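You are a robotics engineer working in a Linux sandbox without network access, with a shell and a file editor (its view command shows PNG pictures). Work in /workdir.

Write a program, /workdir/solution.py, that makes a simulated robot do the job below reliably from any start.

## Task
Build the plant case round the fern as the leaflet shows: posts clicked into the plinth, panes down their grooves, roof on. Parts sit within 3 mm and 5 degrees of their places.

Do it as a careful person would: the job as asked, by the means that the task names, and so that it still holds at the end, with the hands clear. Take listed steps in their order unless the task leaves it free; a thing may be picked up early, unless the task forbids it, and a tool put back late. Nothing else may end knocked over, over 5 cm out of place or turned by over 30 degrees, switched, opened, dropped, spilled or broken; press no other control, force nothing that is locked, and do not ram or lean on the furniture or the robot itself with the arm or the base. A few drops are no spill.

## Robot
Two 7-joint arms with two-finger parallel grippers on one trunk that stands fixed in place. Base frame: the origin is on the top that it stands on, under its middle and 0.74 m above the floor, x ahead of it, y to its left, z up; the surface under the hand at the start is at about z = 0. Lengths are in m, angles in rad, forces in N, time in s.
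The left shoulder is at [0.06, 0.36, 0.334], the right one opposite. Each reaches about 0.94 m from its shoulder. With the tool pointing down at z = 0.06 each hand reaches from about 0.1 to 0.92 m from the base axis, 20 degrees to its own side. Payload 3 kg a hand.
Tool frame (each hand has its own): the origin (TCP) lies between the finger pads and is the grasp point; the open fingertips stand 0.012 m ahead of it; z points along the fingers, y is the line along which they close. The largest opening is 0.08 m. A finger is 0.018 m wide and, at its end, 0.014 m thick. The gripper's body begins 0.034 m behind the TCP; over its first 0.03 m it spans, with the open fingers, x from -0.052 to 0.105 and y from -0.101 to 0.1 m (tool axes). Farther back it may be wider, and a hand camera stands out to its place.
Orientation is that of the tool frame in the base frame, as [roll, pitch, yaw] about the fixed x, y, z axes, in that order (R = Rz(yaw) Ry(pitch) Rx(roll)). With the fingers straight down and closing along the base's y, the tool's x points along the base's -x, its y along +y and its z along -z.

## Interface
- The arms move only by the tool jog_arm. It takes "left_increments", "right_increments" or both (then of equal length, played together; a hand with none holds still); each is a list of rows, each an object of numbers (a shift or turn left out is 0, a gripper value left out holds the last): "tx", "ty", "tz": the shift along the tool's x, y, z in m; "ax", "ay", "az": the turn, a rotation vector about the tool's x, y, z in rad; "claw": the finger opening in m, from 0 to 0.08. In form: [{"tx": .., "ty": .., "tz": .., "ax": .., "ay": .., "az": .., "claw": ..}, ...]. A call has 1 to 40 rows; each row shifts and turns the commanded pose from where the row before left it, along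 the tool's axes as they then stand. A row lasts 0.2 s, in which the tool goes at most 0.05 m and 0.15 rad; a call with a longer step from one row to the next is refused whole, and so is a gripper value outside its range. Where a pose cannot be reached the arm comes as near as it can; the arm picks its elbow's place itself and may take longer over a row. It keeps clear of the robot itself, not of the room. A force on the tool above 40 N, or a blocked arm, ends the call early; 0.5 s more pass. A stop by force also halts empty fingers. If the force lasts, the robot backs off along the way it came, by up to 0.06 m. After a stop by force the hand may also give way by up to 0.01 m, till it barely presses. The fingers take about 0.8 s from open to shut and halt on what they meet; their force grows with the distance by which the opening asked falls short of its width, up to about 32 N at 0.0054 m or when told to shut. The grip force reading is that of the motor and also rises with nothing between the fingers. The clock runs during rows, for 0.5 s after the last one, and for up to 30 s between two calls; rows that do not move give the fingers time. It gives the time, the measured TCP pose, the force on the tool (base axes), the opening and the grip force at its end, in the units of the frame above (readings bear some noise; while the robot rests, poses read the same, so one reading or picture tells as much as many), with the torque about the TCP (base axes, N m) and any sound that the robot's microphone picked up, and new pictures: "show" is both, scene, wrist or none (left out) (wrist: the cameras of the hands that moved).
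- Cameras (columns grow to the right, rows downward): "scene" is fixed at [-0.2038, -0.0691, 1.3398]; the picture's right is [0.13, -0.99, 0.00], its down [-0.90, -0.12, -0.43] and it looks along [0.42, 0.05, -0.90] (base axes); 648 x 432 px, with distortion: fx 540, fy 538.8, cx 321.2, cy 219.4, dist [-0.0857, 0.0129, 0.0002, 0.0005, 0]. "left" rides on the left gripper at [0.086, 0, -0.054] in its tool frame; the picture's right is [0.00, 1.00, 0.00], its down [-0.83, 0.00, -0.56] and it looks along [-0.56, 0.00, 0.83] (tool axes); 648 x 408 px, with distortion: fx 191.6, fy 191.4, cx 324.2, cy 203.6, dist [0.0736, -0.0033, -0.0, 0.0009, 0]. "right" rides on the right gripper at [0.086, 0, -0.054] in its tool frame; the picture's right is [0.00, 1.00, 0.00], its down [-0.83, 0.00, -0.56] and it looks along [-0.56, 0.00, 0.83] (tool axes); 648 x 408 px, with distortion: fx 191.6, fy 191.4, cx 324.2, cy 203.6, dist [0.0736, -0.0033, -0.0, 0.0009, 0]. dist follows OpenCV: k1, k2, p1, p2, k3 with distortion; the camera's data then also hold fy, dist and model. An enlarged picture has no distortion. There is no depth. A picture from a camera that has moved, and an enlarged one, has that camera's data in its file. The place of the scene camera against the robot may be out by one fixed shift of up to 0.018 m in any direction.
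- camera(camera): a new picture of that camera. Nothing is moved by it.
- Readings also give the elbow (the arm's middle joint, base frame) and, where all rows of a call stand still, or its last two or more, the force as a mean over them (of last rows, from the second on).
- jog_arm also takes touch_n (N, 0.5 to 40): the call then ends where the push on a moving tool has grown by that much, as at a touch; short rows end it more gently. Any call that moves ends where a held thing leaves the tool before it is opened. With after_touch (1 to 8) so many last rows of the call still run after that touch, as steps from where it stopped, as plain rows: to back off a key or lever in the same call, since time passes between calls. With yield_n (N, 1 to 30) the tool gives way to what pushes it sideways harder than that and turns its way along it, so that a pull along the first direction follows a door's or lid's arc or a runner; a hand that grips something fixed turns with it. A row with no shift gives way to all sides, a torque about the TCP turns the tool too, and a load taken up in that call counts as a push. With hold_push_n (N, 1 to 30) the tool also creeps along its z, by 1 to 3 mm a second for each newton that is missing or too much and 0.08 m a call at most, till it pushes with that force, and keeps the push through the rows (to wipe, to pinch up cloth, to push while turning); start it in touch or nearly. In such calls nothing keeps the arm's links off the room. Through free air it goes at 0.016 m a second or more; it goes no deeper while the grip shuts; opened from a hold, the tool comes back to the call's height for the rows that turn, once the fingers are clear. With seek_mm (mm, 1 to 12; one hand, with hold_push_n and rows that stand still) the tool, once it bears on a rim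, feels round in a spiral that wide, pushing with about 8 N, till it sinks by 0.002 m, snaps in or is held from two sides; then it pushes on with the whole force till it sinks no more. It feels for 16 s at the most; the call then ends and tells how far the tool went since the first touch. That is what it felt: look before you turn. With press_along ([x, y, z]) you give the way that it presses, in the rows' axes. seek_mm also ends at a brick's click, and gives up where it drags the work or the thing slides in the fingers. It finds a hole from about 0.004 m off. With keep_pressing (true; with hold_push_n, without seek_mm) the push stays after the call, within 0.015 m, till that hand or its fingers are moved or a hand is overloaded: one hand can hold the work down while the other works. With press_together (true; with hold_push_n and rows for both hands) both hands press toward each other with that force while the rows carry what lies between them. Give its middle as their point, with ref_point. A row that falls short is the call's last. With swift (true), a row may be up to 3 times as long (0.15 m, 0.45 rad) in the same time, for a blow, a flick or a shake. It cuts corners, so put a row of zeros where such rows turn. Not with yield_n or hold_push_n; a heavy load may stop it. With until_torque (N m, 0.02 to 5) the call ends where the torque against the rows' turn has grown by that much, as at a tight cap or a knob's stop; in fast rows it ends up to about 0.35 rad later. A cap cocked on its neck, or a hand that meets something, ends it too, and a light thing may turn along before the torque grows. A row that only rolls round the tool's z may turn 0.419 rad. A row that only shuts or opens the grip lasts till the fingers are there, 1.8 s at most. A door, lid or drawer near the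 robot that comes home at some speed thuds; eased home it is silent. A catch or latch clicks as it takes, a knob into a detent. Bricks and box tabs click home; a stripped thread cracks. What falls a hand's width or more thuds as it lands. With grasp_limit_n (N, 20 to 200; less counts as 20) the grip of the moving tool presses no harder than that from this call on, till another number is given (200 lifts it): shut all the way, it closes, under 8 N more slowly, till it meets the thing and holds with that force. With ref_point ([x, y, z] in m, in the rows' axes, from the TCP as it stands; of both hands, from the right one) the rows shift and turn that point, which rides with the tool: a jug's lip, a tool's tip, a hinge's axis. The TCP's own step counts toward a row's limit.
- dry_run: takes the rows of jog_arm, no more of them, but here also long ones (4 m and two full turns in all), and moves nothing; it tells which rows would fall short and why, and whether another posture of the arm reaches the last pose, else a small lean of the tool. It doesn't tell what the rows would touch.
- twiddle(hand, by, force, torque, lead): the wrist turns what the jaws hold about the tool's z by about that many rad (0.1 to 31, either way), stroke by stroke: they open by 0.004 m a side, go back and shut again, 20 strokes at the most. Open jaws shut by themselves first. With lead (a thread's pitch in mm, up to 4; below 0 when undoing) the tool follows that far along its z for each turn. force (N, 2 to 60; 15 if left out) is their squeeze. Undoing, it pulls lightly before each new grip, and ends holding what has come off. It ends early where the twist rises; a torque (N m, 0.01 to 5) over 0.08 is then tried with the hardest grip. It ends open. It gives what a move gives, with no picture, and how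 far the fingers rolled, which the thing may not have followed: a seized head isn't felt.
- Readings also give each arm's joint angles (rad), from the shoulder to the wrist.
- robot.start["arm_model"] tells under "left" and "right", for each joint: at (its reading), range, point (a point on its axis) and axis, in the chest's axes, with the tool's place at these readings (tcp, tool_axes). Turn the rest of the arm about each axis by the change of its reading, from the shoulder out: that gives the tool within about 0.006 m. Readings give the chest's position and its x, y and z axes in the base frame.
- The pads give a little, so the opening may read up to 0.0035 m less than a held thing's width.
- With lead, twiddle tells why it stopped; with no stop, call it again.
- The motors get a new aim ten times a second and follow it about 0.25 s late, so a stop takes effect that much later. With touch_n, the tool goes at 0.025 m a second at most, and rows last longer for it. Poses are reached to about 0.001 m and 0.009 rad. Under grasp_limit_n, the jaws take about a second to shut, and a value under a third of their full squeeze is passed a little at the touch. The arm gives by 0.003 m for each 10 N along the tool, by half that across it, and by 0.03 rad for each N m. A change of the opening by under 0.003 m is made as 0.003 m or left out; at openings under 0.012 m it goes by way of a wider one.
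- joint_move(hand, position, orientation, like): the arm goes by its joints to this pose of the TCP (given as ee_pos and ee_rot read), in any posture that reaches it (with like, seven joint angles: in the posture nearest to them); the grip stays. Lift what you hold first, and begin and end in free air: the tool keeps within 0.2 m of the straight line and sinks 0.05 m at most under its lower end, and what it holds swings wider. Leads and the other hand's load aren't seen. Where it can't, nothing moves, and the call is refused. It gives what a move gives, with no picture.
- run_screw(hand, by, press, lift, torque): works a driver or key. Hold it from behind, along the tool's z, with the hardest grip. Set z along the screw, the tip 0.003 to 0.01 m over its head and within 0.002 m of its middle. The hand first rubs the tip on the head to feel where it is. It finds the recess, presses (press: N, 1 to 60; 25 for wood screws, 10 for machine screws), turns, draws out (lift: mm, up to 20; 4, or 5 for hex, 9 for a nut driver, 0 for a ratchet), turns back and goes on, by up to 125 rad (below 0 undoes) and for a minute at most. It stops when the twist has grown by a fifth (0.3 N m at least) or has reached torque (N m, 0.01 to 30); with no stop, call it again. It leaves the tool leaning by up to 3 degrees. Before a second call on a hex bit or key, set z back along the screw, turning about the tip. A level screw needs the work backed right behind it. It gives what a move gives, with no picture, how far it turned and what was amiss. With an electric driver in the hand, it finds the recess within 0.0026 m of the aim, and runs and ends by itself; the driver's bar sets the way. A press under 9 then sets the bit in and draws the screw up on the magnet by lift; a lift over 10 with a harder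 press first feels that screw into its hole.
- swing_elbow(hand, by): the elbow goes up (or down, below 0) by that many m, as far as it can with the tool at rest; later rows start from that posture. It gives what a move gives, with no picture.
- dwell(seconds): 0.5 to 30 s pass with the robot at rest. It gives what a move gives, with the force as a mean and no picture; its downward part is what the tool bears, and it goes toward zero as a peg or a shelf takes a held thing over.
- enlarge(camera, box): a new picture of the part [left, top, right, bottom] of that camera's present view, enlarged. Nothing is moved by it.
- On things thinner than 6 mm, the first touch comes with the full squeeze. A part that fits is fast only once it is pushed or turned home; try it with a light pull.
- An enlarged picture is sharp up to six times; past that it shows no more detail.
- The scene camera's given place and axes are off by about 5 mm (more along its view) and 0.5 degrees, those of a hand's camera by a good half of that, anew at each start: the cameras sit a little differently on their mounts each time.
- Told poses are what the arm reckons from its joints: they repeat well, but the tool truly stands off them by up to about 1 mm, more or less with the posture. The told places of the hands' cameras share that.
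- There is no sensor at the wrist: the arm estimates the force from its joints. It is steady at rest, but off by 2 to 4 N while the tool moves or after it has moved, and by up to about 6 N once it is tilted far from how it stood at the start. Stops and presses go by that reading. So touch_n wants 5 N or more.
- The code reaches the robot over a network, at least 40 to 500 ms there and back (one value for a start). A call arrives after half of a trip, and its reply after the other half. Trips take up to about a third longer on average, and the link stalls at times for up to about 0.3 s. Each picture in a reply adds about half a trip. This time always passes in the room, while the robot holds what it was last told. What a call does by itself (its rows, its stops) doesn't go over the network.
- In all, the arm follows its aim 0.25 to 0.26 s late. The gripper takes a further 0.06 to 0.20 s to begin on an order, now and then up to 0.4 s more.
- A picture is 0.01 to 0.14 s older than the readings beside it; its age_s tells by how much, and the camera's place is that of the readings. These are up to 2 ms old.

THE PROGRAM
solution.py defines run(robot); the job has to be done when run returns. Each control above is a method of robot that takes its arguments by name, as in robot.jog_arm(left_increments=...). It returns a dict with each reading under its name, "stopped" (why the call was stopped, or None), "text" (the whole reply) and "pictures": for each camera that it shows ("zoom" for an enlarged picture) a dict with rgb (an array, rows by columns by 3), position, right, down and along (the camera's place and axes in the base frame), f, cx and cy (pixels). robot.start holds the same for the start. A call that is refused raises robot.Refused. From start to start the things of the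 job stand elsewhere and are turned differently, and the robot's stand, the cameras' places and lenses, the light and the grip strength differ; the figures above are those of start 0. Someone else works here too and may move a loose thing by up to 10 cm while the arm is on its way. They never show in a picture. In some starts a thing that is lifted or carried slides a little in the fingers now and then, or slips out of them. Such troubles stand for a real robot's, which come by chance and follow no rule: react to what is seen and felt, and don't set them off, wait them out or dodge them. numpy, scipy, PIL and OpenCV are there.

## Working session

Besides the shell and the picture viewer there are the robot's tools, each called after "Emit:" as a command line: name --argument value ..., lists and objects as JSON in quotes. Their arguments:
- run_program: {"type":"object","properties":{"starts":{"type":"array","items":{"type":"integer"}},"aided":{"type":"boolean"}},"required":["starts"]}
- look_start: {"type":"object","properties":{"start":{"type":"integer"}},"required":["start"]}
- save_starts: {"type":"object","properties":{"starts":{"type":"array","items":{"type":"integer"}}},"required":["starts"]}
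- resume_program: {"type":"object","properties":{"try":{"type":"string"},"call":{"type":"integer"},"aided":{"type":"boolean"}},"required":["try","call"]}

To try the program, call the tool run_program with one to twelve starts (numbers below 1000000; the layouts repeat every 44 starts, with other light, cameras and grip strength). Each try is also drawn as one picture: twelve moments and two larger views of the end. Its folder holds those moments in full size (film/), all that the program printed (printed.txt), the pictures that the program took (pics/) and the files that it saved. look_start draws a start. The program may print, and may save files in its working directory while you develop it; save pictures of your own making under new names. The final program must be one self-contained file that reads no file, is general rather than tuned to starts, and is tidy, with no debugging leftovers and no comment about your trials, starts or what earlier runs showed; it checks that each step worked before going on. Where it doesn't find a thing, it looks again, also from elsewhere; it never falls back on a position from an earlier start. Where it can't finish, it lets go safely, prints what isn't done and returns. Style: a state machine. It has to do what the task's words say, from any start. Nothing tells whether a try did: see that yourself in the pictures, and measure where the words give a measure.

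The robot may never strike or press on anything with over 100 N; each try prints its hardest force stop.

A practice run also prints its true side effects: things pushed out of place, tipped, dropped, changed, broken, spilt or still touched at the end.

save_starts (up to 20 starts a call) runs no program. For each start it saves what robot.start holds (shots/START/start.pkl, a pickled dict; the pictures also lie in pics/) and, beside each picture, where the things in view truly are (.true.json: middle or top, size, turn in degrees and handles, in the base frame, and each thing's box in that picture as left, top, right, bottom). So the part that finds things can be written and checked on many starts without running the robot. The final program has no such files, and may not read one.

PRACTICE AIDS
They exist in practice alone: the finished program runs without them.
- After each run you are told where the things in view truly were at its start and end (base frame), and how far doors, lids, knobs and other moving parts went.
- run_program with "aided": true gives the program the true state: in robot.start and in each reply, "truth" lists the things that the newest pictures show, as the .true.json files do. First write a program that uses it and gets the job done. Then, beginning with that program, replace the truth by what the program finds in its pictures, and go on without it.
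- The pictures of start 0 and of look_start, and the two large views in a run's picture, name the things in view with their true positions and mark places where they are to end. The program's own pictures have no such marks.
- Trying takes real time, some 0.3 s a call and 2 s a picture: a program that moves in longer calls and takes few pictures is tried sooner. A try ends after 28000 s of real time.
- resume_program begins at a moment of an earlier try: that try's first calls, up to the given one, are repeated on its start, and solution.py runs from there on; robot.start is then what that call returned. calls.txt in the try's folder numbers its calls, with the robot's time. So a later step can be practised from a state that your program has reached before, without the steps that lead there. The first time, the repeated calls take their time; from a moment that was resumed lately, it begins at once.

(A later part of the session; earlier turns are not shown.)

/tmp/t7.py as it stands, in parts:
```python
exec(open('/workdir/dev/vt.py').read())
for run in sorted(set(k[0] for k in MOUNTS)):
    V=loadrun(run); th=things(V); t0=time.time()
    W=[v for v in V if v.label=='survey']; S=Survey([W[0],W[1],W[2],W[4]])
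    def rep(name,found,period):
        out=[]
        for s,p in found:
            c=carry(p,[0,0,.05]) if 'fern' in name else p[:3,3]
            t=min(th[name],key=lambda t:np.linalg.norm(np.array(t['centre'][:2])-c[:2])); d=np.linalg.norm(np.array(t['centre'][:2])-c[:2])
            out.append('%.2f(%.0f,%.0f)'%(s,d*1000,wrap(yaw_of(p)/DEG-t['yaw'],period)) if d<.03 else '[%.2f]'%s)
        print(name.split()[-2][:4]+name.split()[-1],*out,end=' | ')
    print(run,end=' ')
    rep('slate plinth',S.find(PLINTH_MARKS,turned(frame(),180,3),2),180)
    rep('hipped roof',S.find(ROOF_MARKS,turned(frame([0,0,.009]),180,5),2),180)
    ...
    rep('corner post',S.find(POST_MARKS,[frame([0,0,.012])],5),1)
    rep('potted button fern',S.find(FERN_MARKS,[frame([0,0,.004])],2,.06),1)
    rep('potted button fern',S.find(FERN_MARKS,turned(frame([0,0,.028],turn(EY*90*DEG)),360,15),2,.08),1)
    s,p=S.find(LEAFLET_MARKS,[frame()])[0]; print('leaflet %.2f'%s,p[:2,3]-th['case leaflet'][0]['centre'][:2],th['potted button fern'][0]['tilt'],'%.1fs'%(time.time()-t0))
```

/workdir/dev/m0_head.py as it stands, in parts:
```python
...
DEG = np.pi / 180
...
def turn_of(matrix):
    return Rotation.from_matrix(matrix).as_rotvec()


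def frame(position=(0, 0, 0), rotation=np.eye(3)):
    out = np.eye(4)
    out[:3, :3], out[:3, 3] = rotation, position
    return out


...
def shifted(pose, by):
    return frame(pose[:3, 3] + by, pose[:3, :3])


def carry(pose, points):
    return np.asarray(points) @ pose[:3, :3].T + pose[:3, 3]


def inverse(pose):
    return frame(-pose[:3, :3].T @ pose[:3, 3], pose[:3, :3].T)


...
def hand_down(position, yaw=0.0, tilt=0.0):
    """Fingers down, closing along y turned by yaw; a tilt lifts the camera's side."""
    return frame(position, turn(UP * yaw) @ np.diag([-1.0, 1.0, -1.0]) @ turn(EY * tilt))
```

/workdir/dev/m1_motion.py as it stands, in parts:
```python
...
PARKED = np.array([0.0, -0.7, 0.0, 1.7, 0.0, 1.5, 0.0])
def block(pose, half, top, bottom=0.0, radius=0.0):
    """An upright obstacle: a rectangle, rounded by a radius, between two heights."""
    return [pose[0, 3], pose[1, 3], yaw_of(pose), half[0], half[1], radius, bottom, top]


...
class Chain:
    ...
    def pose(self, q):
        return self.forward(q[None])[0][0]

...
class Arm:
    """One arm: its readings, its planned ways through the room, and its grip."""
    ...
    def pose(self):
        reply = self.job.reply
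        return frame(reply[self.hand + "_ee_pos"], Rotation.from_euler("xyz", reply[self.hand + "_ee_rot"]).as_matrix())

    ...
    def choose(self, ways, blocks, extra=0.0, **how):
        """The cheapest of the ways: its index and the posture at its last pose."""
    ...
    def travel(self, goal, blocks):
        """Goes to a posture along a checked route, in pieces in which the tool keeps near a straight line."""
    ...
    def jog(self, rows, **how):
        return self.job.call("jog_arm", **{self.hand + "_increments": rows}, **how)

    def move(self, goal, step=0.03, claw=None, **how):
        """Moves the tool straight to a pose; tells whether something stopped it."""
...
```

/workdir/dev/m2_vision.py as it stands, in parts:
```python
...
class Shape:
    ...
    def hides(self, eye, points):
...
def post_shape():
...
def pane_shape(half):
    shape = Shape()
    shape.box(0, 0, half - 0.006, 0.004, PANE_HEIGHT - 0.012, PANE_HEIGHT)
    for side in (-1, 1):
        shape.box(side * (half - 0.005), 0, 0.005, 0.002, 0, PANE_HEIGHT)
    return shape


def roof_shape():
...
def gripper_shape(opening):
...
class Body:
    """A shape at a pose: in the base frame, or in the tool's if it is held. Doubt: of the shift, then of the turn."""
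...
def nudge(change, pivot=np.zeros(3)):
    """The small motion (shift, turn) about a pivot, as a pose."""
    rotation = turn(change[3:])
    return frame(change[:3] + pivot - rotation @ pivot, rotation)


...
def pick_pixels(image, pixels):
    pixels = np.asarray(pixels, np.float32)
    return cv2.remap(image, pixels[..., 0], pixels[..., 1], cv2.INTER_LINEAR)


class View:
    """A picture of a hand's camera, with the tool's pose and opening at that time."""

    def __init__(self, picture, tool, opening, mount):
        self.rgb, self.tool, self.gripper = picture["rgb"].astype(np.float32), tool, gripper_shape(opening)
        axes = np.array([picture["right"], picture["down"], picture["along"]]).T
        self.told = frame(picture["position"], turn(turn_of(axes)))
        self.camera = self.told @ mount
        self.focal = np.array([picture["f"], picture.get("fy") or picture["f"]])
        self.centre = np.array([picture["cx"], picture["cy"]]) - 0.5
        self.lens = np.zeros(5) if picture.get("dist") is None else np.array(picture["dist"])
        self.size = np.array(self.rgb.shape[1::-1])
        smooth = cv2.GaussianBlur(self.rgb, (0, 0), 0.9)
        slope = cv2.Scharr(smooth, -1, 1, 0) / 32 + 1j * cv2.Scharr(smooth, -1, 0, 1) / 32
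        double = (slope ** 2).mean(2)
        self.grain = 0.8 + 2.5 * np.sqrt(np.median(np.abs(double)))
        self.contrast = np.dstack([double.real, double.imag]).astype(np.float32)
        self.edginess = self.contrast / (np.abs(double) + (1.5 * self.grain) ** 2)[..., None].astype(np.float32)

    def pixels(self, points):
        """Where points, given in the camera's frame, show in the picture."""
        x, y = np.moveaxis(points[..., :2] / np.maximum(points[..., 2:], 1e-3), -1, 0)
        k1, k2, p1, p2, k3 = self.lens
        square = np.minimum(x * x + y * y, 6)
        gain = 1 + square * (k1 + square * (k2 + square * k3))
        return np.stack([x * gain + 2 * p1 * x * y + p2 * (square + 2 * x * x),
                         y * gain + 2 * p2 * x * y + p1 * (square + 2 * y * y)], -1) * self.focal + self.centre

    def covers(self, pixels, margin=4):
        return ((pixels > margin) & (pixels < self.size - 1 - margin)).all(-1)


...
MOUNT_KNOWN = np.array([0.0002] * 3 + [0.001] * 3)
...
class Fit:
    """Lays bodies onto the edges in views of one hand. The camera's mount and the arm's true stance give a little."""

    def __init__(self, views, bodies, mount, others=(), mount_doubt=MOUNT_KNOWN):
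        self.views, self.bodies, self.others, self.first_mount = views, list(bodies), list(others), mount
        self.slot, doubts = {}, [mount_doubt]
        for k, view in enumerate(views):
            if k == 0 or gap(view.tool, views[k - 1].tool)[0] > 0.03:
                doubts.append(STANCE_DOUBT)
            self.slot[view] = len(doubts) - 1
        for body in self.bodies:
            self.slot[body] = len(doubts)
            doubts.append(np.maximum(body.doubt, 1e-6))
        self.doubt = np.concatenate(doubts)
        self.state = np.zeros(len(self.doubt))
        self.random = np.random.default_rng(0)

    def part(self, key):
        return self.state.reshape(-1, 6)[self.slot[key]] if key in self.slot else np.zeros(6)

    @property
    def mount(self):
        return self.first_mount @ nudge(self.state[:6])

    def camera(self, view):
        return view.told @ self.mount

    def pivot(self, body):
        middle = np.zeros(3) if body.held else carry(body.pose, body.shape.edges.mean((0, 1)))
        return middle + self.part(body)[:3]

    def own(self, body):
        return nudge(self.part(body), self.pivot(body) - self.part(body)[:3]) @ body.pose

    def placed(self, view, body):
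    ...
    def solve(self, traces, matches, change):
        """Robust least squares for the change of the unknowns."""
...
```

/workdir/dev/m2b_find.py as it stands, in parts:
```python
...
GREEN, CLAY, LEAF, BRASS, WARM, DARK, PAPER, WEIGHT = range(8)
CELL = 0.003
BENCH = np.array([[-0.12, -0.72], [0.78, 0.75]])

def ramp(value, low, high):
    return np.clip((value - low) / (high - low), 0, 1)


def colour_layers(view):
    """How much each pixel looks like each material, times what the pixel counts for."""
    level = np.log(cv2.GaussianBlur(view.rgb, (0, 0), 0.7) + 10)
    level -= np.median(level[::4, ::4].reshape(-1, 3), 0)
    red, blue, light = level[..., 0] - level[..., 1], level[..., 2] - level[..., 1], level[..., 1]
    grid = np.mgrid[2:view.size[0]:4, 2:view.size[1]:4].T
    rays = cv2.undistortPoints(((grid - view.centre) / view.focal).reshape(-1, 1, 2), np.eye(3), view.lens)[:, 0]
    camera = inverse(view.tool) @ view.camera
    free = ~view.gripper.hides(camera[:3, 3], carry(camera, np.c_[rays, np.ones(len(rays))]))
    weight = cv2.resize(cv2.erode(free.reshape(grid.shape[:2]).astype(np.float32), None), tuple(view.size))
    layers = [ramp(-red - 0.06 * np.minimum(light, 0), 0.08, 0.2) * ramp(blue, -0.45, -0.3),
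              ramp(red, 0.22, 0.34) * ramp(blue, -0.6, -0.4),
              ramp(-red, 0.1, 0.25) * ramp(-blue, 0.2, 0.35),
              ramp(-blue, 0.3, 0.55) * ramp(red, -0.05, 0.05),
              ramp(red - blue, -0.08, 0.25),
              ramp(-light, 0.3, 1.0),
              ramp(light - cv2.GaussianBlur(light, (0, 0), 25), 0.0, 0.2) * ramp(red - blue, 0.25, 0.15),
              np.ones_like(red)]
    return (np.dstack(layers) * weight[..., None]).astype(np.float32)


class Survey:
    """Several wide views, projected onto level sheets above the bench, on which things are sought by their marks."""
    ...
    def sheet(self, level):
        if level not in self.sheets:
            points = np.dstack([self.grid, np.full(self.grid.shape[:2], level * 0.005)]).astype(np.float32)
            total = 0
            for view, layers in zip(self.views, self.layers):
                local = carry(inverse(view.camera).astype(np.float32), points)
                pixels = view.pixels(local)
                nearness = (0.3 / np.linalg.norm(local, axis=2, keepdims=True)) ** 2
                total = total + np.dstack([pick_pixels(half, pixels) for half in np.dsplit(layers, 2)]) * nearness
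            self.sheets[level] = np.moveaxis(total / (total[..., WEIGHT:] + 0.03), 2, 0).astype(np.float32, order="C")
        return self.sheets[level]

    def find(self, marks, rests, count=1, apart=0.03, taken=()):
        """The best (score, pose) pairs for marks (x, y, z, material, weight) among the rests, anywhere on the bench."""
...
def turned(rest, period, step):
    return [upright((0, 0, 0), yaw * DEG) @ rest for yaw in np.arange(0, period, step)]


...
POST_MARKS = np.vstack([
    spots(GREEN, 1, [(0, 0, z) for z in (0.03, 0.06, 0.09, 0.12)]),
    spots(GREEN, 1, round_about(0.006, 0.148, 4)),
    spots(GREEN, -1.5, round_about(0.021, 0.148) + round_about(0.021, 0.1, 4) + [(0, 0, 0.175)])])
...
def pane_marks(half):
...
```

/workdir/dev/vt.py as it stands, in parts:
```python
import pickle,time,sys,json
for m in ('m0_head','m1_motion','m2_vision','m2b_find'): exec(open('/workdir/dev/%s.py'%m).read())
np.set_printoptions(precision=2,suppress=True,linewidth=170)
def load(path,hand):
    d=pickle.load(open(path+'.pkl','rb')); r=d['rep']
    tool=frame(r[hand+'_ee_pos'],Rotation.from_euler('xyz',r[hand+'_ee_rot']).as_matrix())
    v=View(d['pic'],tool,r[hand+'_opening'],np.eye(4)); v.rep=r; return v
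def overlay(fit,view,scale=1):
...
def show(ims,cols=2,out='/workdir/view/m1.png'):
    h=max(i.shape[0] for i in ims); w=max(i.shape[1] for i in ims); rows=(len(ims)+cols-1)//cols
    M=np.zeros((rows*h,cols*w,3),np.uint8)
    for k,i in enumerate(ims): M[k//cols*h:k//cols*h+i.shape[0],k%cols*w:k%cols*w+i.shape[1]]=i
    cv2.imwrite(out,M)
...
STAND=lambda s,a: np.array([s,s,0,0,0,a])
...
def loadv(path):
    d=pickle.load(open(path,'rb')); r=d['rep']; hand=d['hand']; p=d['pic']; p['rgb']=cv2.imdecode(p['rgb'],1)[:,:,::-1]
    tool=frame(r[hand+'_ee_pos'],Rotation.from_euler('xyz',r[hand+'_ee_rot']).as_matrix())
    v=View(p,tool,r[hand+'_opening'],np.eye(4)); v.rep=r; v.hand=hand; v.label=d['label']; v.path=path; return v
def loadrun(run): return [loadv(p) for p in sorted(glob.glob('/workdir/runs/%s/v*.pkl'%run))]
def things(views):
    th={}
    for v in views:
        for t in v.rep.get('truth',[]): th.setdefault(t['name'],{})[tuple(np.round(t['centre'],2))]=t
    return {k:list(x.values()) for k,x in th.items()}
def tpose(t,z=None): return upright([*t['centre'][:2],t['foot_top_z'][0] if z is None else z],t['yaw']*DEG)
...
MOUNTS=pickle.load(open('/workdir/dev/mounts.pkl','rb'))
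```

```bash
cd /workdir; python3 - <<'EOF'
s=open('/workdir/dev/m2b_find.py').read()
s=s.replace('''    return (np.dstack(layers) * weight[..., None]).astype(np.float32)''','''    layers = np.dstack(layers).astype(np.float32)
    layers[..., GREEN] = 1 / (cv2.dilate(layers[..., GREEN], np.ones((DIL, DIL), np.uint8)) + CARVE)
    return layers * weight[..., None]''')
s=s.replace('''            self.sheets[level] = np.moveaxis(total / (total[..., WEIGHT:] + 0.03), 2, 0).astype(np.float32, order="C")''','''            sheet = np.moveaxis(total / (total[..., WEIGHT:] + 0.03), 2, 0).astype(np.float32, order="C")
            sheet[GREEN] = 1 / (sheet[GREEN] + (1 - sheet[WEIGHT]) * 2) - CARVE
            self.sheets[level] = sheet''')
s=s.replace("CELL = 0.003","CELL = 0.003\nCARVE, DIL = 0.1, 1")
open('/workdir/dev/m2b_find.py','w').write(s)
s=open('/tmp/t7.py').read()
s=s.replace("W=[v for v in V if v.label=='survey'];","W=[v for v in V if v.label=='survey']\n    for v in W: v.camera=v.told@MOUNTS[run,v.hand]\n    pass;")
s=s.replace("for run in sorted","CARVE,DIL=float(sys.argv[1]),int(sys.argv[2])\nfor run in sorted")
s=s.replace("    rep('slate","    if len(sys.argv)>3: rep('slate").replace("    rep('potted","    if len(sys.argv)>3: rep('potted").replace("    s,p=S.find(LEAF","    print(); continue\n    s,p=S.find(LEAF")
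open('/tmp/t7.py','w').write(s)
EOF
python3 /tmp/t7.py 0.1 1;  python3 /tmp/t7.py 0.1 3 | head -5
```

```text
013_start1 hipproof 0.78(3,-2) [0.41] | longpane 0.64(3,0) 0.52(1,0) [0.38] | shorpane [0.55] 0.50(3,0) 0.49(2,0) | cornpost 0.51(6,0) 0.43(4,0) [0.43] [0.43] [0.39] | 
013_start16 hipproof 0.79(2,-2) [0.39] | longpane 0.61(5,0) 0.48(3,0) [0.39] | shorpane [0.53] [0.50] 0.49(3,0) | cornpost 0.62(6,0) 0.59(3,0) 0.44(4,0) [0.42] [0.41] | 
013_start37 hipproof 0.86(3,0) [0.41] | longpane 0.61(4,0) 0.51(3,0) 0.38(29,-5) | shorpane [0.55] [0.52] [0.52] | cornpost 0.59(5,0) 0.45(6,0) [0.45] [0.41] 0.41(3,0) | 
014_start12 hipproof 0.83(2,-2) [0.44] | longpane 0.60(14,0) 0.52(5,0) [0.36] | shorpane [0.59] [0.50] 0.48(1,0) | cornpost [0.44] [0.42] [0.42] [0.40] [0.38] | 
014_start26 hipproof 0.80(1,-1) [0.43] | longpane 0.58(2,0) 0.51(3,0) [0.38] | shorpane [0.53] [0.52] 0.49(3,0) | cornpost 0.48(4,0) 0.47(7,0) [0.45] [0.41] [0.37] | 
014_start33 hipproof 0.77(1,-2) [0.39] | longpane 0.61(3,-5) 0.50(2,0) [0.38] | shorpane 0.53(3,0) [0.52] [0.51] | cornpost 0.57(6,0) 0.51(5,0) [0.47] [0.45] [0.44] | 
014_start39 hipproof 0.70(1,-2) [0.40] | longpane 0.56(1,0) 0.49(3,0) [0.44] | shorpane [0.51] [0.51] 0.49(3,0) | cornpost 0.46(5,0) 0.45(5,0) [0.42] [0.41] [0.40] | 
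014_start41 hipproof 0.96(4,0) [0.52] | longpane 0.68(2,0) 0.54(1,0) [0.41] | shorpane [0.58] 0.56(3,0) [0.54] | cornpost 0.54(5,0) 0.51(4,0) [0.44] 0.44(4,0) [0.43] | 
014_start46 hipproof 0.79(6,-1) [0.49] | longpane 0.63(4,0) 0.54(1,0) [0.39] | shorpane [0.56] [0.52] 0.51(3,0) | cornpost 0.60(3,0) [0.45] 0.45(5,0) [0.44] [0.41] | 
014_start5 hipproof 0.86(0,1) [0.44] | longpane 0.64(2,0) 0.57(1,0) [0.40] | shorpane [0.56] [0.55] 0.54(2,0) | cornpost 0.54(5,0) [0.47] [0.42] [0.42] [0.37] | 
014_start50 hipproof 0.83(2,1) [0.38] | longpane 0.67(6,-5) 0.51(1,0) [0.40] | shorpane [0.54] [0.51] 0.49(0,0) | cornpost 0.61(6,0) 0.57(7,0) [0.49] [0.45] [0.42] | 
013_start1 hipproof 0.88(5,-2) [0.44] | longpane 0.67(3,0) 0.53(2,0) [0.42] | shorpane 0.61(2,5) 0.58(3,0) [0.54] | cornpost 0.68(6,0) 0.55(4,0) [0.48] 0.48(9,0) 0.47(5,0) | 
013_start16 hipproof 0.88(5,-2) [0.39] | longpane 0.70(5,-5) 0.49(6,-5) [0.45] | shorpane 0.60(3,0) [0.59] [0.54] | cornpost 0.77(6,0) 0.69(6,0) 0.53(4,0) [0.49] 0.47(5,0) | 
013_start37 hipproof 0.92(5,0) [0.42] | longpane 0.71(6,0) 0.51(5,0) [0.44] | shorpane [0.57] 0.54(2,5) [0.54] | cornpost 0.77(4,0) 0.55(4,0) 0.55(4,0) 0.53(4,0) [0.50] | 
014_start12 hipproof 0.88(2,-2) [0.47] | longpane 0.61(7,-5) 0.52(5,0) [0.39] | shorpane [0.56] 0.54(2,5) [0.53] | cornpost [0.52] [0.51] 0.47(5,0) 0.46(3,0) [0.46] | 
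014_start26 hipproof 0.88(6,-1) [0.45] | longpane 0.67(5,0) 0.57(3,0) [0.41] | shorpane [0.54] 0.53(3,5) 0.53(3,0) | cornpost 0.63(4,0) 0.60(4,0) [0.49] [0.46] 0.46(4,0) | 
```

```bash
cd /workdir; cat > /tmp/t8.py <<'EOF'
exec(open('/workdir/dev/vt.py').read())
run=sys.argv[1]
V=loadrun(run); W=[v for v in V if v.label=='survey']
for v in W: v.camera=v.told@MOUNTS[run,v.hand]
S=Survey([W[0],W[1],W[2],W[4]])
g=lambda a: np.dstack([np.clip(a*255,0,255).astype(np.uint8)]*3)
ims=[W[0].rgb[:,:,::-1].astype(np.uint8),g(S.layers[0][...,WEIGHT]/(S.layers[0][...,GREEN]+1e-3)-CARVE)]
ims+=[cv2.resize(g(S.sheet(k)[GREEN])[50:270,40:440],None,fx=1.62,fy=1.62) for k in (32,27,20,10)]
show([i[:356] for i in ims])
EOF
python3 /tmp/t8.py 014_start12
```

```text
(no output)
```

View /workdir/view/m1.png

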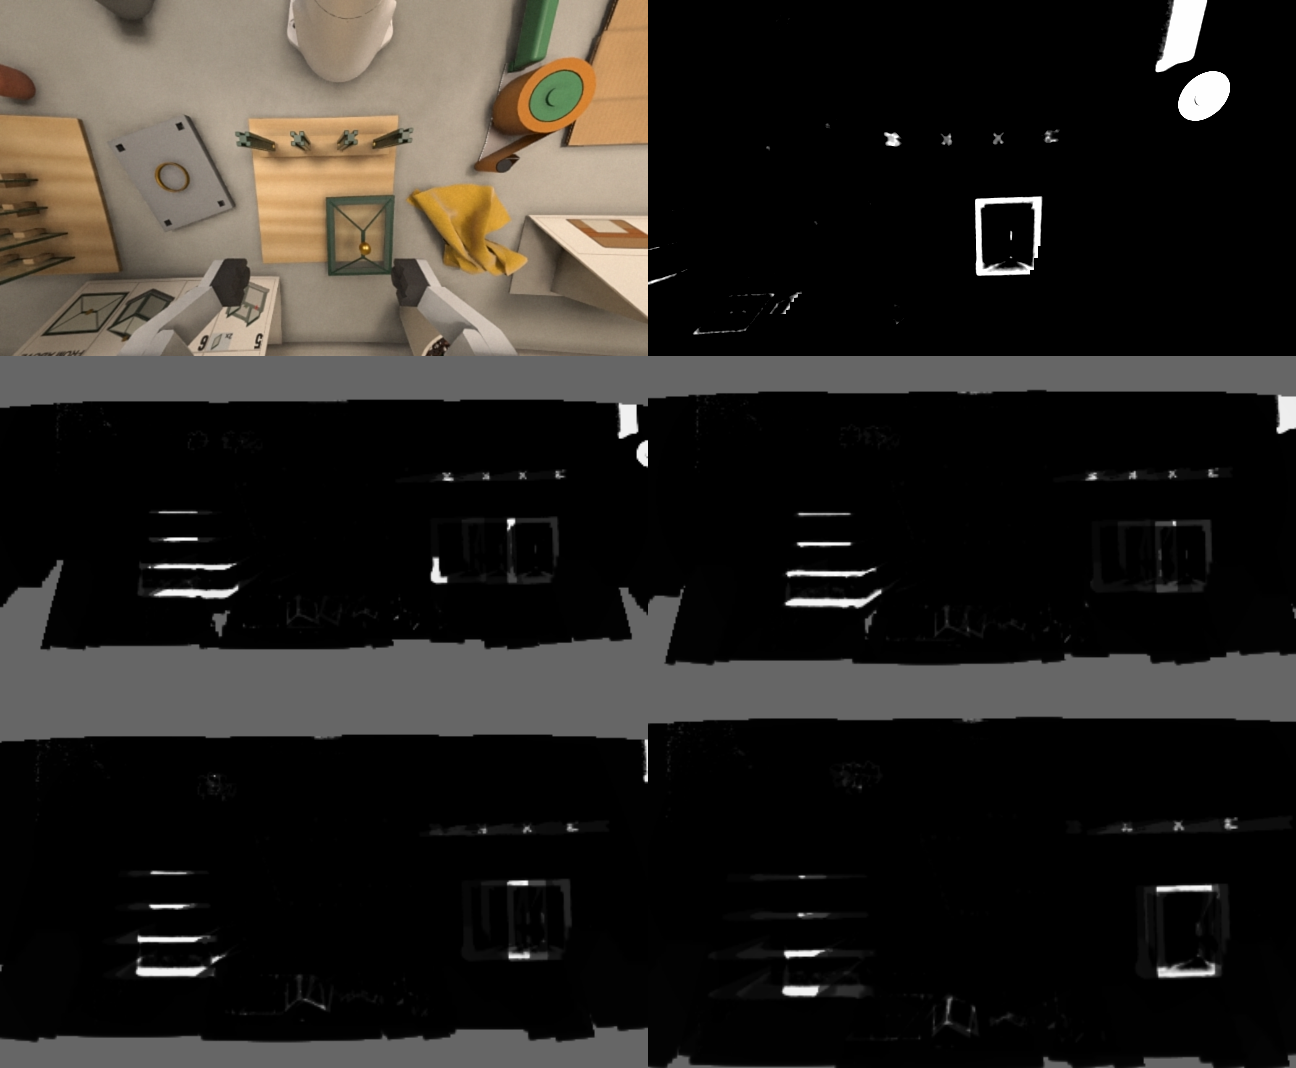

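```bash
cd /workdir; python3 - <<'EOF'
s=open('/workdir/dev/m2_vision.py').read()
s=s.replace('''    """A picture of a hand's camera, with the tool's pose and opening at that time."""

    def __init__(self, picture, tool, opening, mount):
        self.rgb, self.tool, self.gripper = picture["rgb"].astype(np.float32), tool, gripper_shape(opening)
''','''    """A picture of a hand's camera, with the tool's pose and opening at that time."""

    def __init__(self, picture, arm):
        self.rgb, self.arm = picture["rgb"].astype(np.float32), arm
        self.tool, self.gripper = arm.pose, gripper_shape(arm.opening)
''')
s=s.replace('''        self.camera = self.told @ mount\n''','')
s=s.replace('''    def pixels(self, points):''','''    @property
    def camera(self):
        return self.told @ self.arm.mount

    def pixels(self, points):''')
s=s.replace('''    def __init__(self, views, bodies, mount, others=(), mount_doubt=MOUNT_KNOWN):
        self.views, self.bodies, self.others, self.first_mount = views, list(bodies), list(others), mount
''','''    def __init__(self, views, bodies, others=(), mount_doubt=MOUNT_KNOWN):
        self.views, self.bodies, self.others = views, list(bodies), list(others)
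''')
s=s.replace('''    @property
    def mount(self):
        return self.first_mount @ nudge(self.state[:6])

    def camera(self, view):
        return view.told @ self.mount
''','''    @property
    def mount_change(self):
        return nudge(self.state[:6])

    def camera(self, view):
        return view.camera @ self.mount_change
''')
open('/workdir/dev/m2_vision.py','w').write(s)
s=open('/workdir/dev/vt.py').read()
s=s.replace("View(d['pic'],tool,r[hand+'_opening'],np.eye(4))","View(d['pic'],NS(pose=tool,opening=r[hand+'_opening'],mount=np.eye(4)))").replace("View(p,tool,r[hand+'_opening'],np.eye(4))","View(p,NS(pose=tool,opening=r[hand+'_opening'],mount=d.get('mount',np.eye(4))))")
s=s.replace("import pickle,time,sys,json","import pickle,time,sys,json\nfrom types import SimpleNamespace as NS")
s+='''
def loadcal(run):
    V=loadrun(run)
    for v in V: v.arm.mount=MOUNTS[run,v.hand]
    return V
'''
open('/workdir/dev/vt.py','w').write(s)
EOF
cat > /tmp/t9.py <<'EOF'
exec(open('/workdir/dev/vt.py').read())
X=[];Y=[]
for run in sorted(set(k[0] for k in MOUNTS)):
    V=loadcal(run); th=things(V); W=[v for v in V if v.label=='survey']
    bs=[Body(post_shape(),tpose(t),STAND(.001,.01)) for t in th['corner post']]+[Body(pane_shape(h),tpose(t),np.array([.001,.001,0,0,.02,.005])) for n,h in(('long pane',.0745),('short pane',.0545)) for t in th[n]]
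    Fit(W,bs).run(); print(run,[round(b.support,2) for b in bs])
    for v in W:
        L=np.log(cv2.GaussianBlur(v.rgb,(0,0),0.7)+10); L-=np.median(L.reshape(-1,3),0); F=np.dstack([L[...,0]-L[...,1],L[...,2]-L[...,1],L[...,1]]).astype(np.float32)
        rng=np.random.default_rng(0)
        P=np.vstack([carry(b.pose,np.c_[rng.uniform(-.005,.005,(40,2)),rng.uniform(.03,.15,40)]) for b in bs[:4]]+[carry(b.pose,[[x*k,0,.126] for x in np.linspace(-1,1,10)]+[[s*(k+.005),0,z] for s in(-1,1) for z in np.linspace(.03,.12,10)]) for b,k in zip(bs[4:],(.064,.064,.044,.044))])
        N=np.c_[rng.uniform(.05,.55,1500),rng.uniform(-.5,.5,1500),np.zeros(1500)]
        eye=v.camera[:3,3]; hid=np.zeros(len(N),bool)
        for b in bs+[Body(roof_shape(),tpose(th['hipped roof'][0]))]:
            i=inverse(b.pose)
            for d in ([.006,.006,0],[-.006,.006,0],[.006,-.006,0],[-.006,-.006,0],[0,0,0]): hid|=b.shape.hides(carry(i,eye),carry(i,N+d))
        for Q,y in ((P,1),(N[~hid],0)):
            C=carry(inverse(v.camera),Q); u=v.pixels(C); b=inverse(v.tool); ok=v.covers(u)&~v.gripper.hides(carry(b,eye),carry(b,Q))&(np.linalg.norm(C,axis=1)<.5)
            if ok.any(): X+=list(pick_pixels(F,u[ok][None])[0]); Y+=[y]*ok.sum()
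X=np.array(X);Y=np.array(Y); pickle.dump((X,Y),open('/tmp/col.pkl','wb'))
im=np.zeros((400,1200,3),np.uint8)
for k,(a,b,ra,rb) in enumerate(((0,2,(-.6,.5),(-2.4,.8)),(0,1,(-.6,.5),(-.8,.3)))):
    for y,ch in ((1,1),(0,2)):
        H=np.histogram2d(X[Y==y,b],X[Y==y,a],(100,150),(rb,ra))[0]; im[:,600*k:600*k+600,ch]=cv2.resize(np.clip(np.log1p(H)*55,0,255),None,fx=4,fy=4,interpolation=0)
    im[:,600*k+int(600*.6/1.1)]=128; im[int(400*-rb[0]/(rb[1]-rb[0])),600*k:600*k+600]=128
cv2.imwrite('view/m1.png',im)
A=np.c_[X[:,0],X[:,1],np.minimum(X[:,2],0),np.ones(len(X))]; w=np.zeros(4); sw=np.where(Y,1/Y.mean(),1/(1-Y.mean()))
for _ in range(20):
    p=1/(1+np.exp(-A@w)); w+=np.linalg.solve((A.T*(sw*p*(1-p)))@A,A.T@(sw*(Y-p)))
print(w,((p>.5)[Y==1]).mean(),((p>.5)[Y==0]).mean())
EOF
python3 /tmp/t9.py
```

```text
013_start1 [np.float64(0.59), np.float64(0.48), np.float64(0.54), np.float64(0.51), np.float64(0.49), np.float64(0.46), np.float64(0.51), np.float64(0.44)]
013_start16 [np.float64(0.68), np.float64(0.57), np.float64(0.53), np.float64(0.55), np.float64(0.51), np.float64(0.46), np.float64(0.49), np.float64(0.47)]
013_start37 [np.float64(0.72), np.float64(0.5), np.float64(0.51), np.float64(0.47), np.float64(0.45), np.float64(0.42), np.float64(0.46), np.float64(0.4)]
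014_start12 [np.float64(0.69), np.float64(0.52), np.float64(0.52), np.float64(0.48), np.float64(0.5), np.float64(0.47), np.float64(0.48), np.float64(0.41)]
014_start26 [np.float64(0.73), np.float64(0.64), np.float64(0.63), np.float64(0.56), np.float64(0.51), np.float64(0.46), np.float64(0.48), np.float64(0.42)]
014_start33 [np.float64(0.65), np.float64(0.51), np.float64(0.56), np.float64(0.55), np.float64(0.48), np.float64(0.44), np.float64(0.52), np.float64(0.46)]
014_start39 [np.float64(0.5), np.float64(0.46), np.float64(0.44), np.float64(0.43), np.float64(0.43), np.float64(0.42), np.float64(0.48), np.float64(0.43)]
014_start41 [np.float64(0.62), np.float64(0.54), np.float64(0.55), np.float64(0.55), np.float64(0.5), np.float64(0.46), np.float64(0.53), np.float64(0.46)]
014_start46 [np.float64(0.67), np.float64(0.61), np.float64(0.59), np.float64(0.55), np.float64(0.49), np.float64(0.45), np.float64(0.49), np.float64(0.45)]
014_start5 [np.float64(0.61), np.float64(0.5), np.float64(0.54), np.float64(0.53), np.float64(0.49), np.float64(0.45), np.float64(0.49), np.float64(0.44)]
014_start50 [np.float64(0.69), np.float64(0.51), np.float64(0.54), np.float64(0.55), np.float64(0.48), np.float64(0.46), np.float64(0.52), np.float64(0.45)]
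[-32.68 -22.36  -4.65  -3.72] 0.9579992820390092 0.027539601802063652
```

View /workdir/view/m1.png

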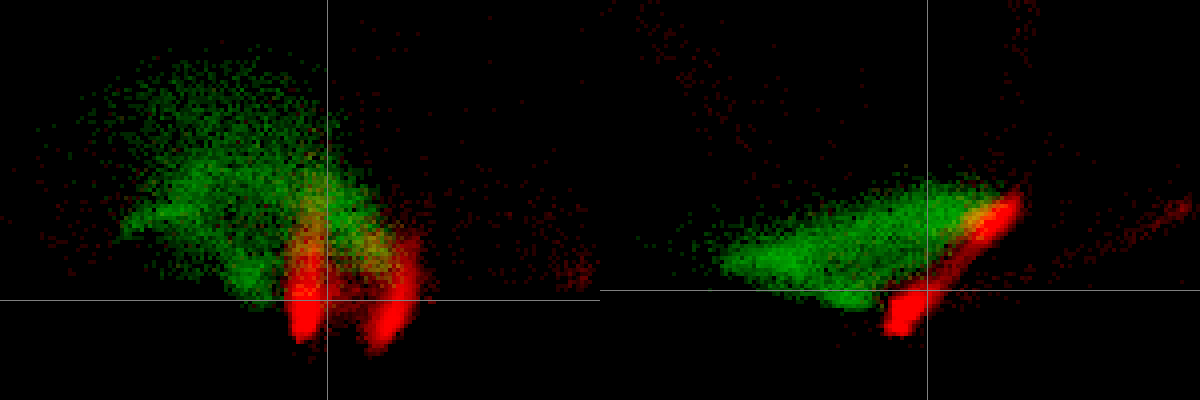

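```bash
cd /workdir; python3 - <<'EOF'
s=open('/workdir/dev/m2b_find.py').read()
s=s.replace("ramp(-red - 0.06 * np.minimum(light, 0), 0.08, 0.2) * ramp(blue, -0.45, -0.3)","ramp(-red - 0.65 * blue - 0.14 * np.minimum(light, 0), 0.07, 0.17) * ramp(blue, -0.45, -0.3)")
open('/workdir/dev/m2b_find.py','w').write(s)
EOF
cat > /tmp/t7.py <<'EOF'
exec(open('/workdir/dev/vt.py').read())
CARVE,DIL=float(sys.argv[1]),int(sys.argv[2])
for run in sorted(set(k[0] for k in MOUNTS))[::int(sys.argv[3])]:
    V=loadcal(run); th=things(V); t0=time.time()
    W=[v for v in V if v.label=='survey']; S=Survey(W)
    def rep(name,found,shape):
        out=[]
        for s,p in found:
            b=Body(shape,p,STAND(.003,.04))
            if len(sys.argv)>4: Fit(W,[b]).run()
            c=b.pose[:3,3]
            t=min(th[name],key=lambda t:np.linalg.norm(np.array(t['centre'][:2])-c[:2])); d=np.linalg.norm(np.array(t['centre'][:2])-c[:2])
            out.append('%.0f/%.0f(%.0f)'%(s*100,b.support*100,d*1000) if d<.02 else '[%.0f/%.0f]'%(s*100,b.support*100))
        print(name[:5],*out,end=' | ')
    print(run[4:],end=' ')
    rep('long pane',S.find(pane_marks(.0745),turned(frame([0,0,.009]),180,5),3),pane_shape(.0745))
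    rep('short pane',S.find(pane_marks(.0545),turned(frame([0,0,.009]),180,5),4),pane_shape(.0545))
    rep('corner post',S.find(POST_MARKS,[frame([0,0,.012])],6),post_shape())
    print('%.1fs'%(time.time()-t0))
EOF
python3 /tmp/t7.py 0.1 1 1 v; python3 /tmp/t7.py 0.3 1 3;  python3 /tmp/t7.py 0.03 1 3
```

```text
start1 long  83/41(1) 77/42(2) [59/27] | short 82/39(1) [66/29] 65/45(1) [64/31] | corne 78/56(2) 76/40(2) 75/50(0) 69/51(1) [55/15] [49/11] | 4.3s
start16 long  85/41(1) 80/43(1) [57/26] | short 79/42(0) 72/43(0) [66/33] [64/35] | corne 92/53(1) 88/49(1) 79/54(2) 74/47(1) [47/20] [45/13] | 3.7s
start37 long  84/36(3) 81/39(3) [55/33] | short 79/36(3) [65/43] [65/28] [63/26] | corne 87/44(1) 84/58(1) 78/48(0) 76/46(1) [51/11] [49/11] | 3.6s
start12 long  88/39(2) 85/41(2) [49/23] | short 78/36(1) [64/29] [64/28] [64/27] | corne 80/55(0) 68/44(1) 66/47(1) 62/48(0) [55/14] [50/15] | 3.9s
start26 long  87/44(2) 84/40(3) [57/39] | short 79/38(3) [73/39] [64/33] [64/38] | corne 80/47(1) 80/48(1) 80/54(2) 74/56(0) [55/42] [47/12] | 4.0s
start33 long  85/40(1) 78/41(1) [52/37] | short 79/41(1) 74/48(0) [67/34] [65/27] | corne 86/47(1) 82/56(0) 76/53(1) 71/48(1) [47/11] [46/19] | 4.7s
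start39 long  88/39(3) 75/38(3) [54/19] | short 73/42(2) 65/38(2) [65/26] [63/30] | corne 92/45(1) 90/42(0) 85/43(1) 74/41(1) [47/23] [44/15] | 5.1s
start41 long  82/43(1) 80/44(2) [53/29] | short 84/43(1) 81/49(1) [63/28] [61/32] | corne 86/53(2) 81/50(1) 79/55(1) 75/52(1) [53/13] [49/22] | 5.2s
start46 long  88/40(2) 82/42(3) [60/27] | short 78/42(2) 75/44(1) [64/31] [63/27] | corne 79/56(0) 78/45(1) 75/53(1) 72/50(1) [47/13] [46/18] | 5.3s
start5 long  85/39(0) 79/42(1) [60/23] | short 83/39(0) [65/27] 64/42(1) [63/31] | corne 82/41(1) 77/54(1) 73/53(0) 70/50(1) [51/22] [46/16] | 5.1s
start50 long  86/40(3) 78/41(3) [52/33] | short 81/42(2) 69/46(2) [63/30] [63/37] | corne 83/57(1) 83/55(1) 83/46(1) 74/48(1) [47/13] [45/22] | 4.3s
start1 long  78/0(1) 76/0(3) [54/0] | short 80/0(2) 65/0(1) [61/0] [60/0] | corne 76/0(4) 74/0(7) 73/0(6) 66/0(7) [57/0] [47/0] | 1.2s
start12 long  83/0(2) 82/0(3) [48/0] | short 78/0(2) [62/0] [61/0] [61/0] | corne 79/0(11) 66/0(3) 66/0(5) 62/0(3) [54/0] [49/0] | 1.3s
start39 long  84/0(1) 76/0(3) [50/0] | short 71/0(2) 66/0(2) [62/0] [60/0] | corne 89/0(6) 85/0(5) 81/0(6) 72/0(5) [47/0] [43/0] | 1.1s
start5 long  79/0(2) 77/0(2) [55/0] | short 83/0(3) 64/0(1) [61/0] [61/0] | corne 80/0(6) 77/0(8) 71/0(6) 69/0(4) [48/0] [44/0] | 1.6s
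start1 long  87/0(1) 77/0(3) [64/0] | short 81/0(2) [69/0] [67/0] [66/0] | corne 80/0(4) 78/0(4) 78/0(7) 70/0(7) [54/0] [51/0] | 1.7s
start12 long  91/0(2) 87/0(3) [51/0] | short 77/0(2) [67/0] [66/0] [66/0] | corne 81/0(11) 70/0(3) 64/0(6) 61/0(3) [54/0] [50/0] | 1.3s
start39 long  91/0(1) 75/0(2) [57/0] | short 75/0(2) [67/0] [65/0] [64/0] | corne 93/0(6) 93/0(5) 88/0(4) 74/0(5) [47/0] [45/0] | 1.6s
start5 long  90/0(2) 79/0(1) [62/0] | short 82/0(3) [68/0] [67/0] [64/0] | corne 84/0(6) 77/0(8) 75/0(5) 70/0(8) [53/0] [48/0] | 1.6s
```

```bash
cd /workdir
cat > dev/ex8.py <<'EOF'
class Job:
    def __init__(s,robot):
        s.robot=robot; s.reply=robot.start; s.arms={h:Arm(s,h) for h in ('left','right')}
    def other(s,a): return s.arms['left' if a.hand=='right' else 'right']
    def call(s,name,**kw):
        r=getattr(s.robot,name)(**kw); s.reply={**s.reply,**r} if name in ('camera','enlarge') else r
        return r
def run(robot):
    np.set_printoptions(precision=1,suppress=True,linewidth=200,floatmode='fixed',sign=' ')
    j=Job(robot); L=j.arms['left']; R=j.arms['right']
    B=[block(frame([0.36,0,0]),(0.17,0.55),0.165)]
    for A in (L,R):
        p=A.pose; A.move(frame([0.43,p[1,3],0.38],p[:3,:3]),step=0.04)
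    L.travel(PARKED,B); A=R
    g=hand_down([0.35,0.03,0.32],20*DEG); k,q=A.choose([[g]],B); A.travel(q,B); cmd=A.chain.pose(q)
    def step(label,v,n=1,tail=0,**how):
        nonlocal cmd
        d=cmd[:3,:3].T@np.array(v)/n/1000; cmd=shifted(cmd,np.array(v)/1000); t=j.reply['t']
        A.jog([dict(tx=d[0],ty=d[1],tz=d[2])]*n+[dict(tx=0)]*tail,**how); e=inverse(cmd)@A.pose
        print('%-8s'%label,np.array(v,float),'tcp',e[:3,3]*1000,'rot',turn_of(e[:3,:3])*1000,'tip',(carry(e,[0,0,.123])-[0,0,.123])*1000,'F',A.force,'%.1fs'%(j.reply['t']-t))
    for _ in range(3): step('zero',[0,0,0])
    for _ in range(6): step('down',[0,0,-1])
    for _ in range(4): step('down',[0,0,-3],2,touch_n=6)
    step('zero',[0,0,0],10)
    for _ in range(4): step('x',[0.3,0,0])
    for _ in range(4): step('x',[-0.3,0,0])
    for _ in range(4): step('y',[0,0.3,0])
    for _ in range(4): step('y',[0,-0.3,0])
    for _ in range(3):
        step('up',[0,0,10],1); step('down',[0,0,-6],2,touch_n=6); step('down',[0,0,-4],2,touch_n=6)
    for _ in range(2):
        step('up',[0,0,10],1,5); step('downtail',[0,0,-10],2,5)
EOF
cat dev/m0_head.py dev/m1_motion.py dev/ex8.py > solution.py
```

```text
(no output)
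```

Emit:
run_program --starts '[37]'

```text
start 37: the program ran to its end; ended at 49 s after 47 calls; force stops 0; side effects: none; picture: runs/015_start37/film.png
truly, at the start (base frame, m): slate plinth middle [0.397, 0.018, 0.015], turned 12.0 degrees; potted button fern middle [0.243, -0.222, 0.06], turned 120.0 degrees; long pane middle [0.489, -0.325, 0.075], turned -90.0 degrees; short pane middle [0.324, -0.325, 0.075], turned -90.0 degrees; short pane middle [0.379, -0.325, 0.075], turned -90.0 degrees; long pane middle [0.434, -0.325, 0.075], turned -90.0 degrees; hipped roof middle [0.452, 0.303, 0.047], turned 175.0 degrees; corner post middle [0.263, 0.402, 0.087], turned -91.0 degrees; corner post middle [0.262, 0.332, 0.087], turned -91.0 degrees; corner post middle [0.26, 0.262, 0.087], turned -91.0 degrees; corner post middle [0.259, 0.192, 0.087], turned -91.0 degrees; case leaflet middle [0.641, -0.006, 0.133], turned -90.0 degrees; potted snake plant middle [0.652, 0.535, 0.289], turned 90.0 degrees; right case parts board middle [0.37, -0.325, 0.019], turned -90.0 degrees; left case parts board middle [0.366, 0.295, 0.014], turned -91.0 degrees; yellow cloth middle [0.447, 0.598, 0.025], its own corners [[0.515, 0.663, 0.001], [0.461, 0.578, 0.001], [0.366, 0.466, 0.001], [0.409, 0.691, 0.004]], 25% lying open
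truly, at the end (base frame, m): slate plinth middle [0.397, 0.018, 0.015], turned 12.0 degrees; potted button fern middle [0.243, -0.222, 0.06], turned 120.0 degrees; long pane middle [0.489, -0.325, 0.075], turned -90.0 degrees; short pane middle [0.324, -0.325, 0.075], turned -90.0 degrees; short pane middle [0.379, -0.325, 0.075], turned -90.0 degrees; long pane middle [0.434, -0.325, 0.075], turned -90.0 degrees; hipped roof middle [0.452, 0.303, 0.047], turned 175.0 degrees; corner post middle [0.263, 0.402, 0.087], turned -91.0 degrees; corner post middle [0.262, 0.332, 0.087], turned -91.0 degrees; corner post middle [0.26, 0.262, 0.087], turned -91.0 degrees; corner post middle [0.259, 0.192, 0.087], turned -91.0 degrees; case leaflet middle [0.641, -0.006, 0.133], turned -90.0 degrees; left case parts board middle [0.366, 0.295, 0.014], turned -91.0 degrees
  [-0.3  0.0  0.0] tcp [-0.0  0.3 -0.1] rot [-1.6 -0.0  0.5] tip [-0.0  0.5 -0.1] F [-0.7  0.3  0.3] 0.8s
y        [ 0.0  0.3  0.0] tcp [ 0.1  0.0 -0.1] rot [-1.6 -0.0  0.5] tip [ 0.1  0.2 -0.1] F [-0.8  0.2 -0.1] 0.8s
y        [ 0.0  0.3  0.0] tcp [ 0.2 -0.2 -0.1] rot [-1.6 -0.0  0.5] tip [ 0.2 -0.1 -0.1] F [-0.8  0.2  0.2] 0.7s
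y        [ 0.0  0.3  0.0] tcp [ 0.1  0.5  0.1] rot [-1.6 -0.0  0.5] tip [ 0.1  0.7  0.1] F [-1.3  0.6  0.2] 0.8s
y        [ 0.0  0.3  0.0] tcp [ 0.3  0.1  0.0] rot [-1.6 -0.0  0.5] tip [ 0.3  0.3 -0.0] F [-1.2  0.6  0.1] 0.8s
y        [ 0.0 -0.3  0.0] tcp [ 0.1  0.5  0.0] rot [-1.6 -0.0  0.5] tip [ 0.1  0.7 -0.0] F [-1.5  0.6  0.0] 0.7s
y        [ 0.0 -0.3  0.0] tcp [ 0.0  0.8  0.0] rot [-1.6 -0.0  0.5] tip [ 0.0  1.0 -0.0] F [-1.4  0.5  0.1] 0.8s
y        [ 0.0 -0.3  0.0] tcp [-0.2 -0.2  0.0] rot [-1.6 -0.0  0.5] tip [-0.2 -0.0 -0.0] F [-1.3  1.6 -0.3] 0.8s
y        [ 0.0 -0.3  0.0] tcp [-0.3  0.2  0.1] rot [-1.6 -0.0  0.5] tip [-0.3  0.4  0.1] F [-1.3  1.6 -0.4] 0.8s
up       [  0.0   0.0  10.0] tcp [ 0.1  0.1 -0.1] rot [-1.6 -0.0  0.5] tip [ 0.1  0.3 -0.1] F [-1.4  0.6 -1.6] 0.7s
down     [ 0.0  0.0 -6.0] tcp [ 0.2 -0.0  0.5] rot [-1.6  1.0  0.5] tip [ 0.3  0.2  0.5] F [-2.1  0.0  1.3] 1.0s
down     [ 0.0  0.0 -4.0] tcp [ 0.2  0.2  0.2] rot [-1.6 -0.0  0.5] tip [ 0.2  0.4  0.2] F [-2.1 -1.2  0.6] 1.0s
up       [  0.0   0.0  10.0] tcp [ 0.5 -0.0  0.1] rot [-1.6 -0.0  0.5] tip [ 0.5  0.2  0.1] F [-1.4 -0.7 -1.0] 0.7s
down     [ 0.0  0.0 -6.0] tcp [ 0.2 -0.0 -0.5] rot [-1.6  1.0  0.5] tip [ 0.3  0.2 -0.5] F [-2.0  1.1 -0.5] 1.0s
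down     [ 0.0  0.0 -4.0] tcp [-0.2  0.2  0.4] rot [-1.6 -0.0  0.5] tip [-0.2  0.4  0.4] F [-2.8  1.1 -0.2] 1.0s
up       [  0.0   0.0  10.0] tcp [ 0.4  0.3 -0.2] rot [-1.6 -0.0  0.5] tip [ 0.4  0.5 -0.2] F [-1.4 -0.2 -1.8] 0.7s
down     [ 0.0  0.0 -6.0] tcp [ 0.4 -0.2  0.5] rot [-1.6  1.0  0.5] tip [ 0.5  0.0  0.5] F [-0.6  0.9 -0.3] 1.0s
down     [ 0.0  0.0 -4.0] tcp [ 0.2  0.2 -0.3] rot [-1.6 -0.0  0.5] tip [ 0.2  0.4 -0.3] F [-0.9 -0.4  0.4] 0.9s
up       [  0.0   0.0  10.0] tcp [ 0.5 -0.1 -0.1] rot [-1.6 -0.0  0.5] tip [ 0.5  0.1 -0.1] F [-0.5 -0.4 -0.2] 1.8s
downtail [  0.0   0.0 -10.0] tcp [-0.5 -0.3 -0.2] rot [-1.6 -0.0  0.5] tip [-0.5 -0.1 -0.2] F [-1.1 -2.2  0.2] 2.0s
up       [  0.0   0.0  10.0] tcp [-0.1 -0.6  0.3] rot [-1.6 -0.0  0.5] tip [-0.1 -0.4  0.3] F [-1.1  0.9 -1.6] 1.7s
downtail [  0.0   0.0 -10.0] tcp [-0.2  0.3 -0.1] rot [-1.6 -0.0  0.5] tip [-0.2  0.5 -0.1] F [-2.6  0.2  0.4] 2.0s
```

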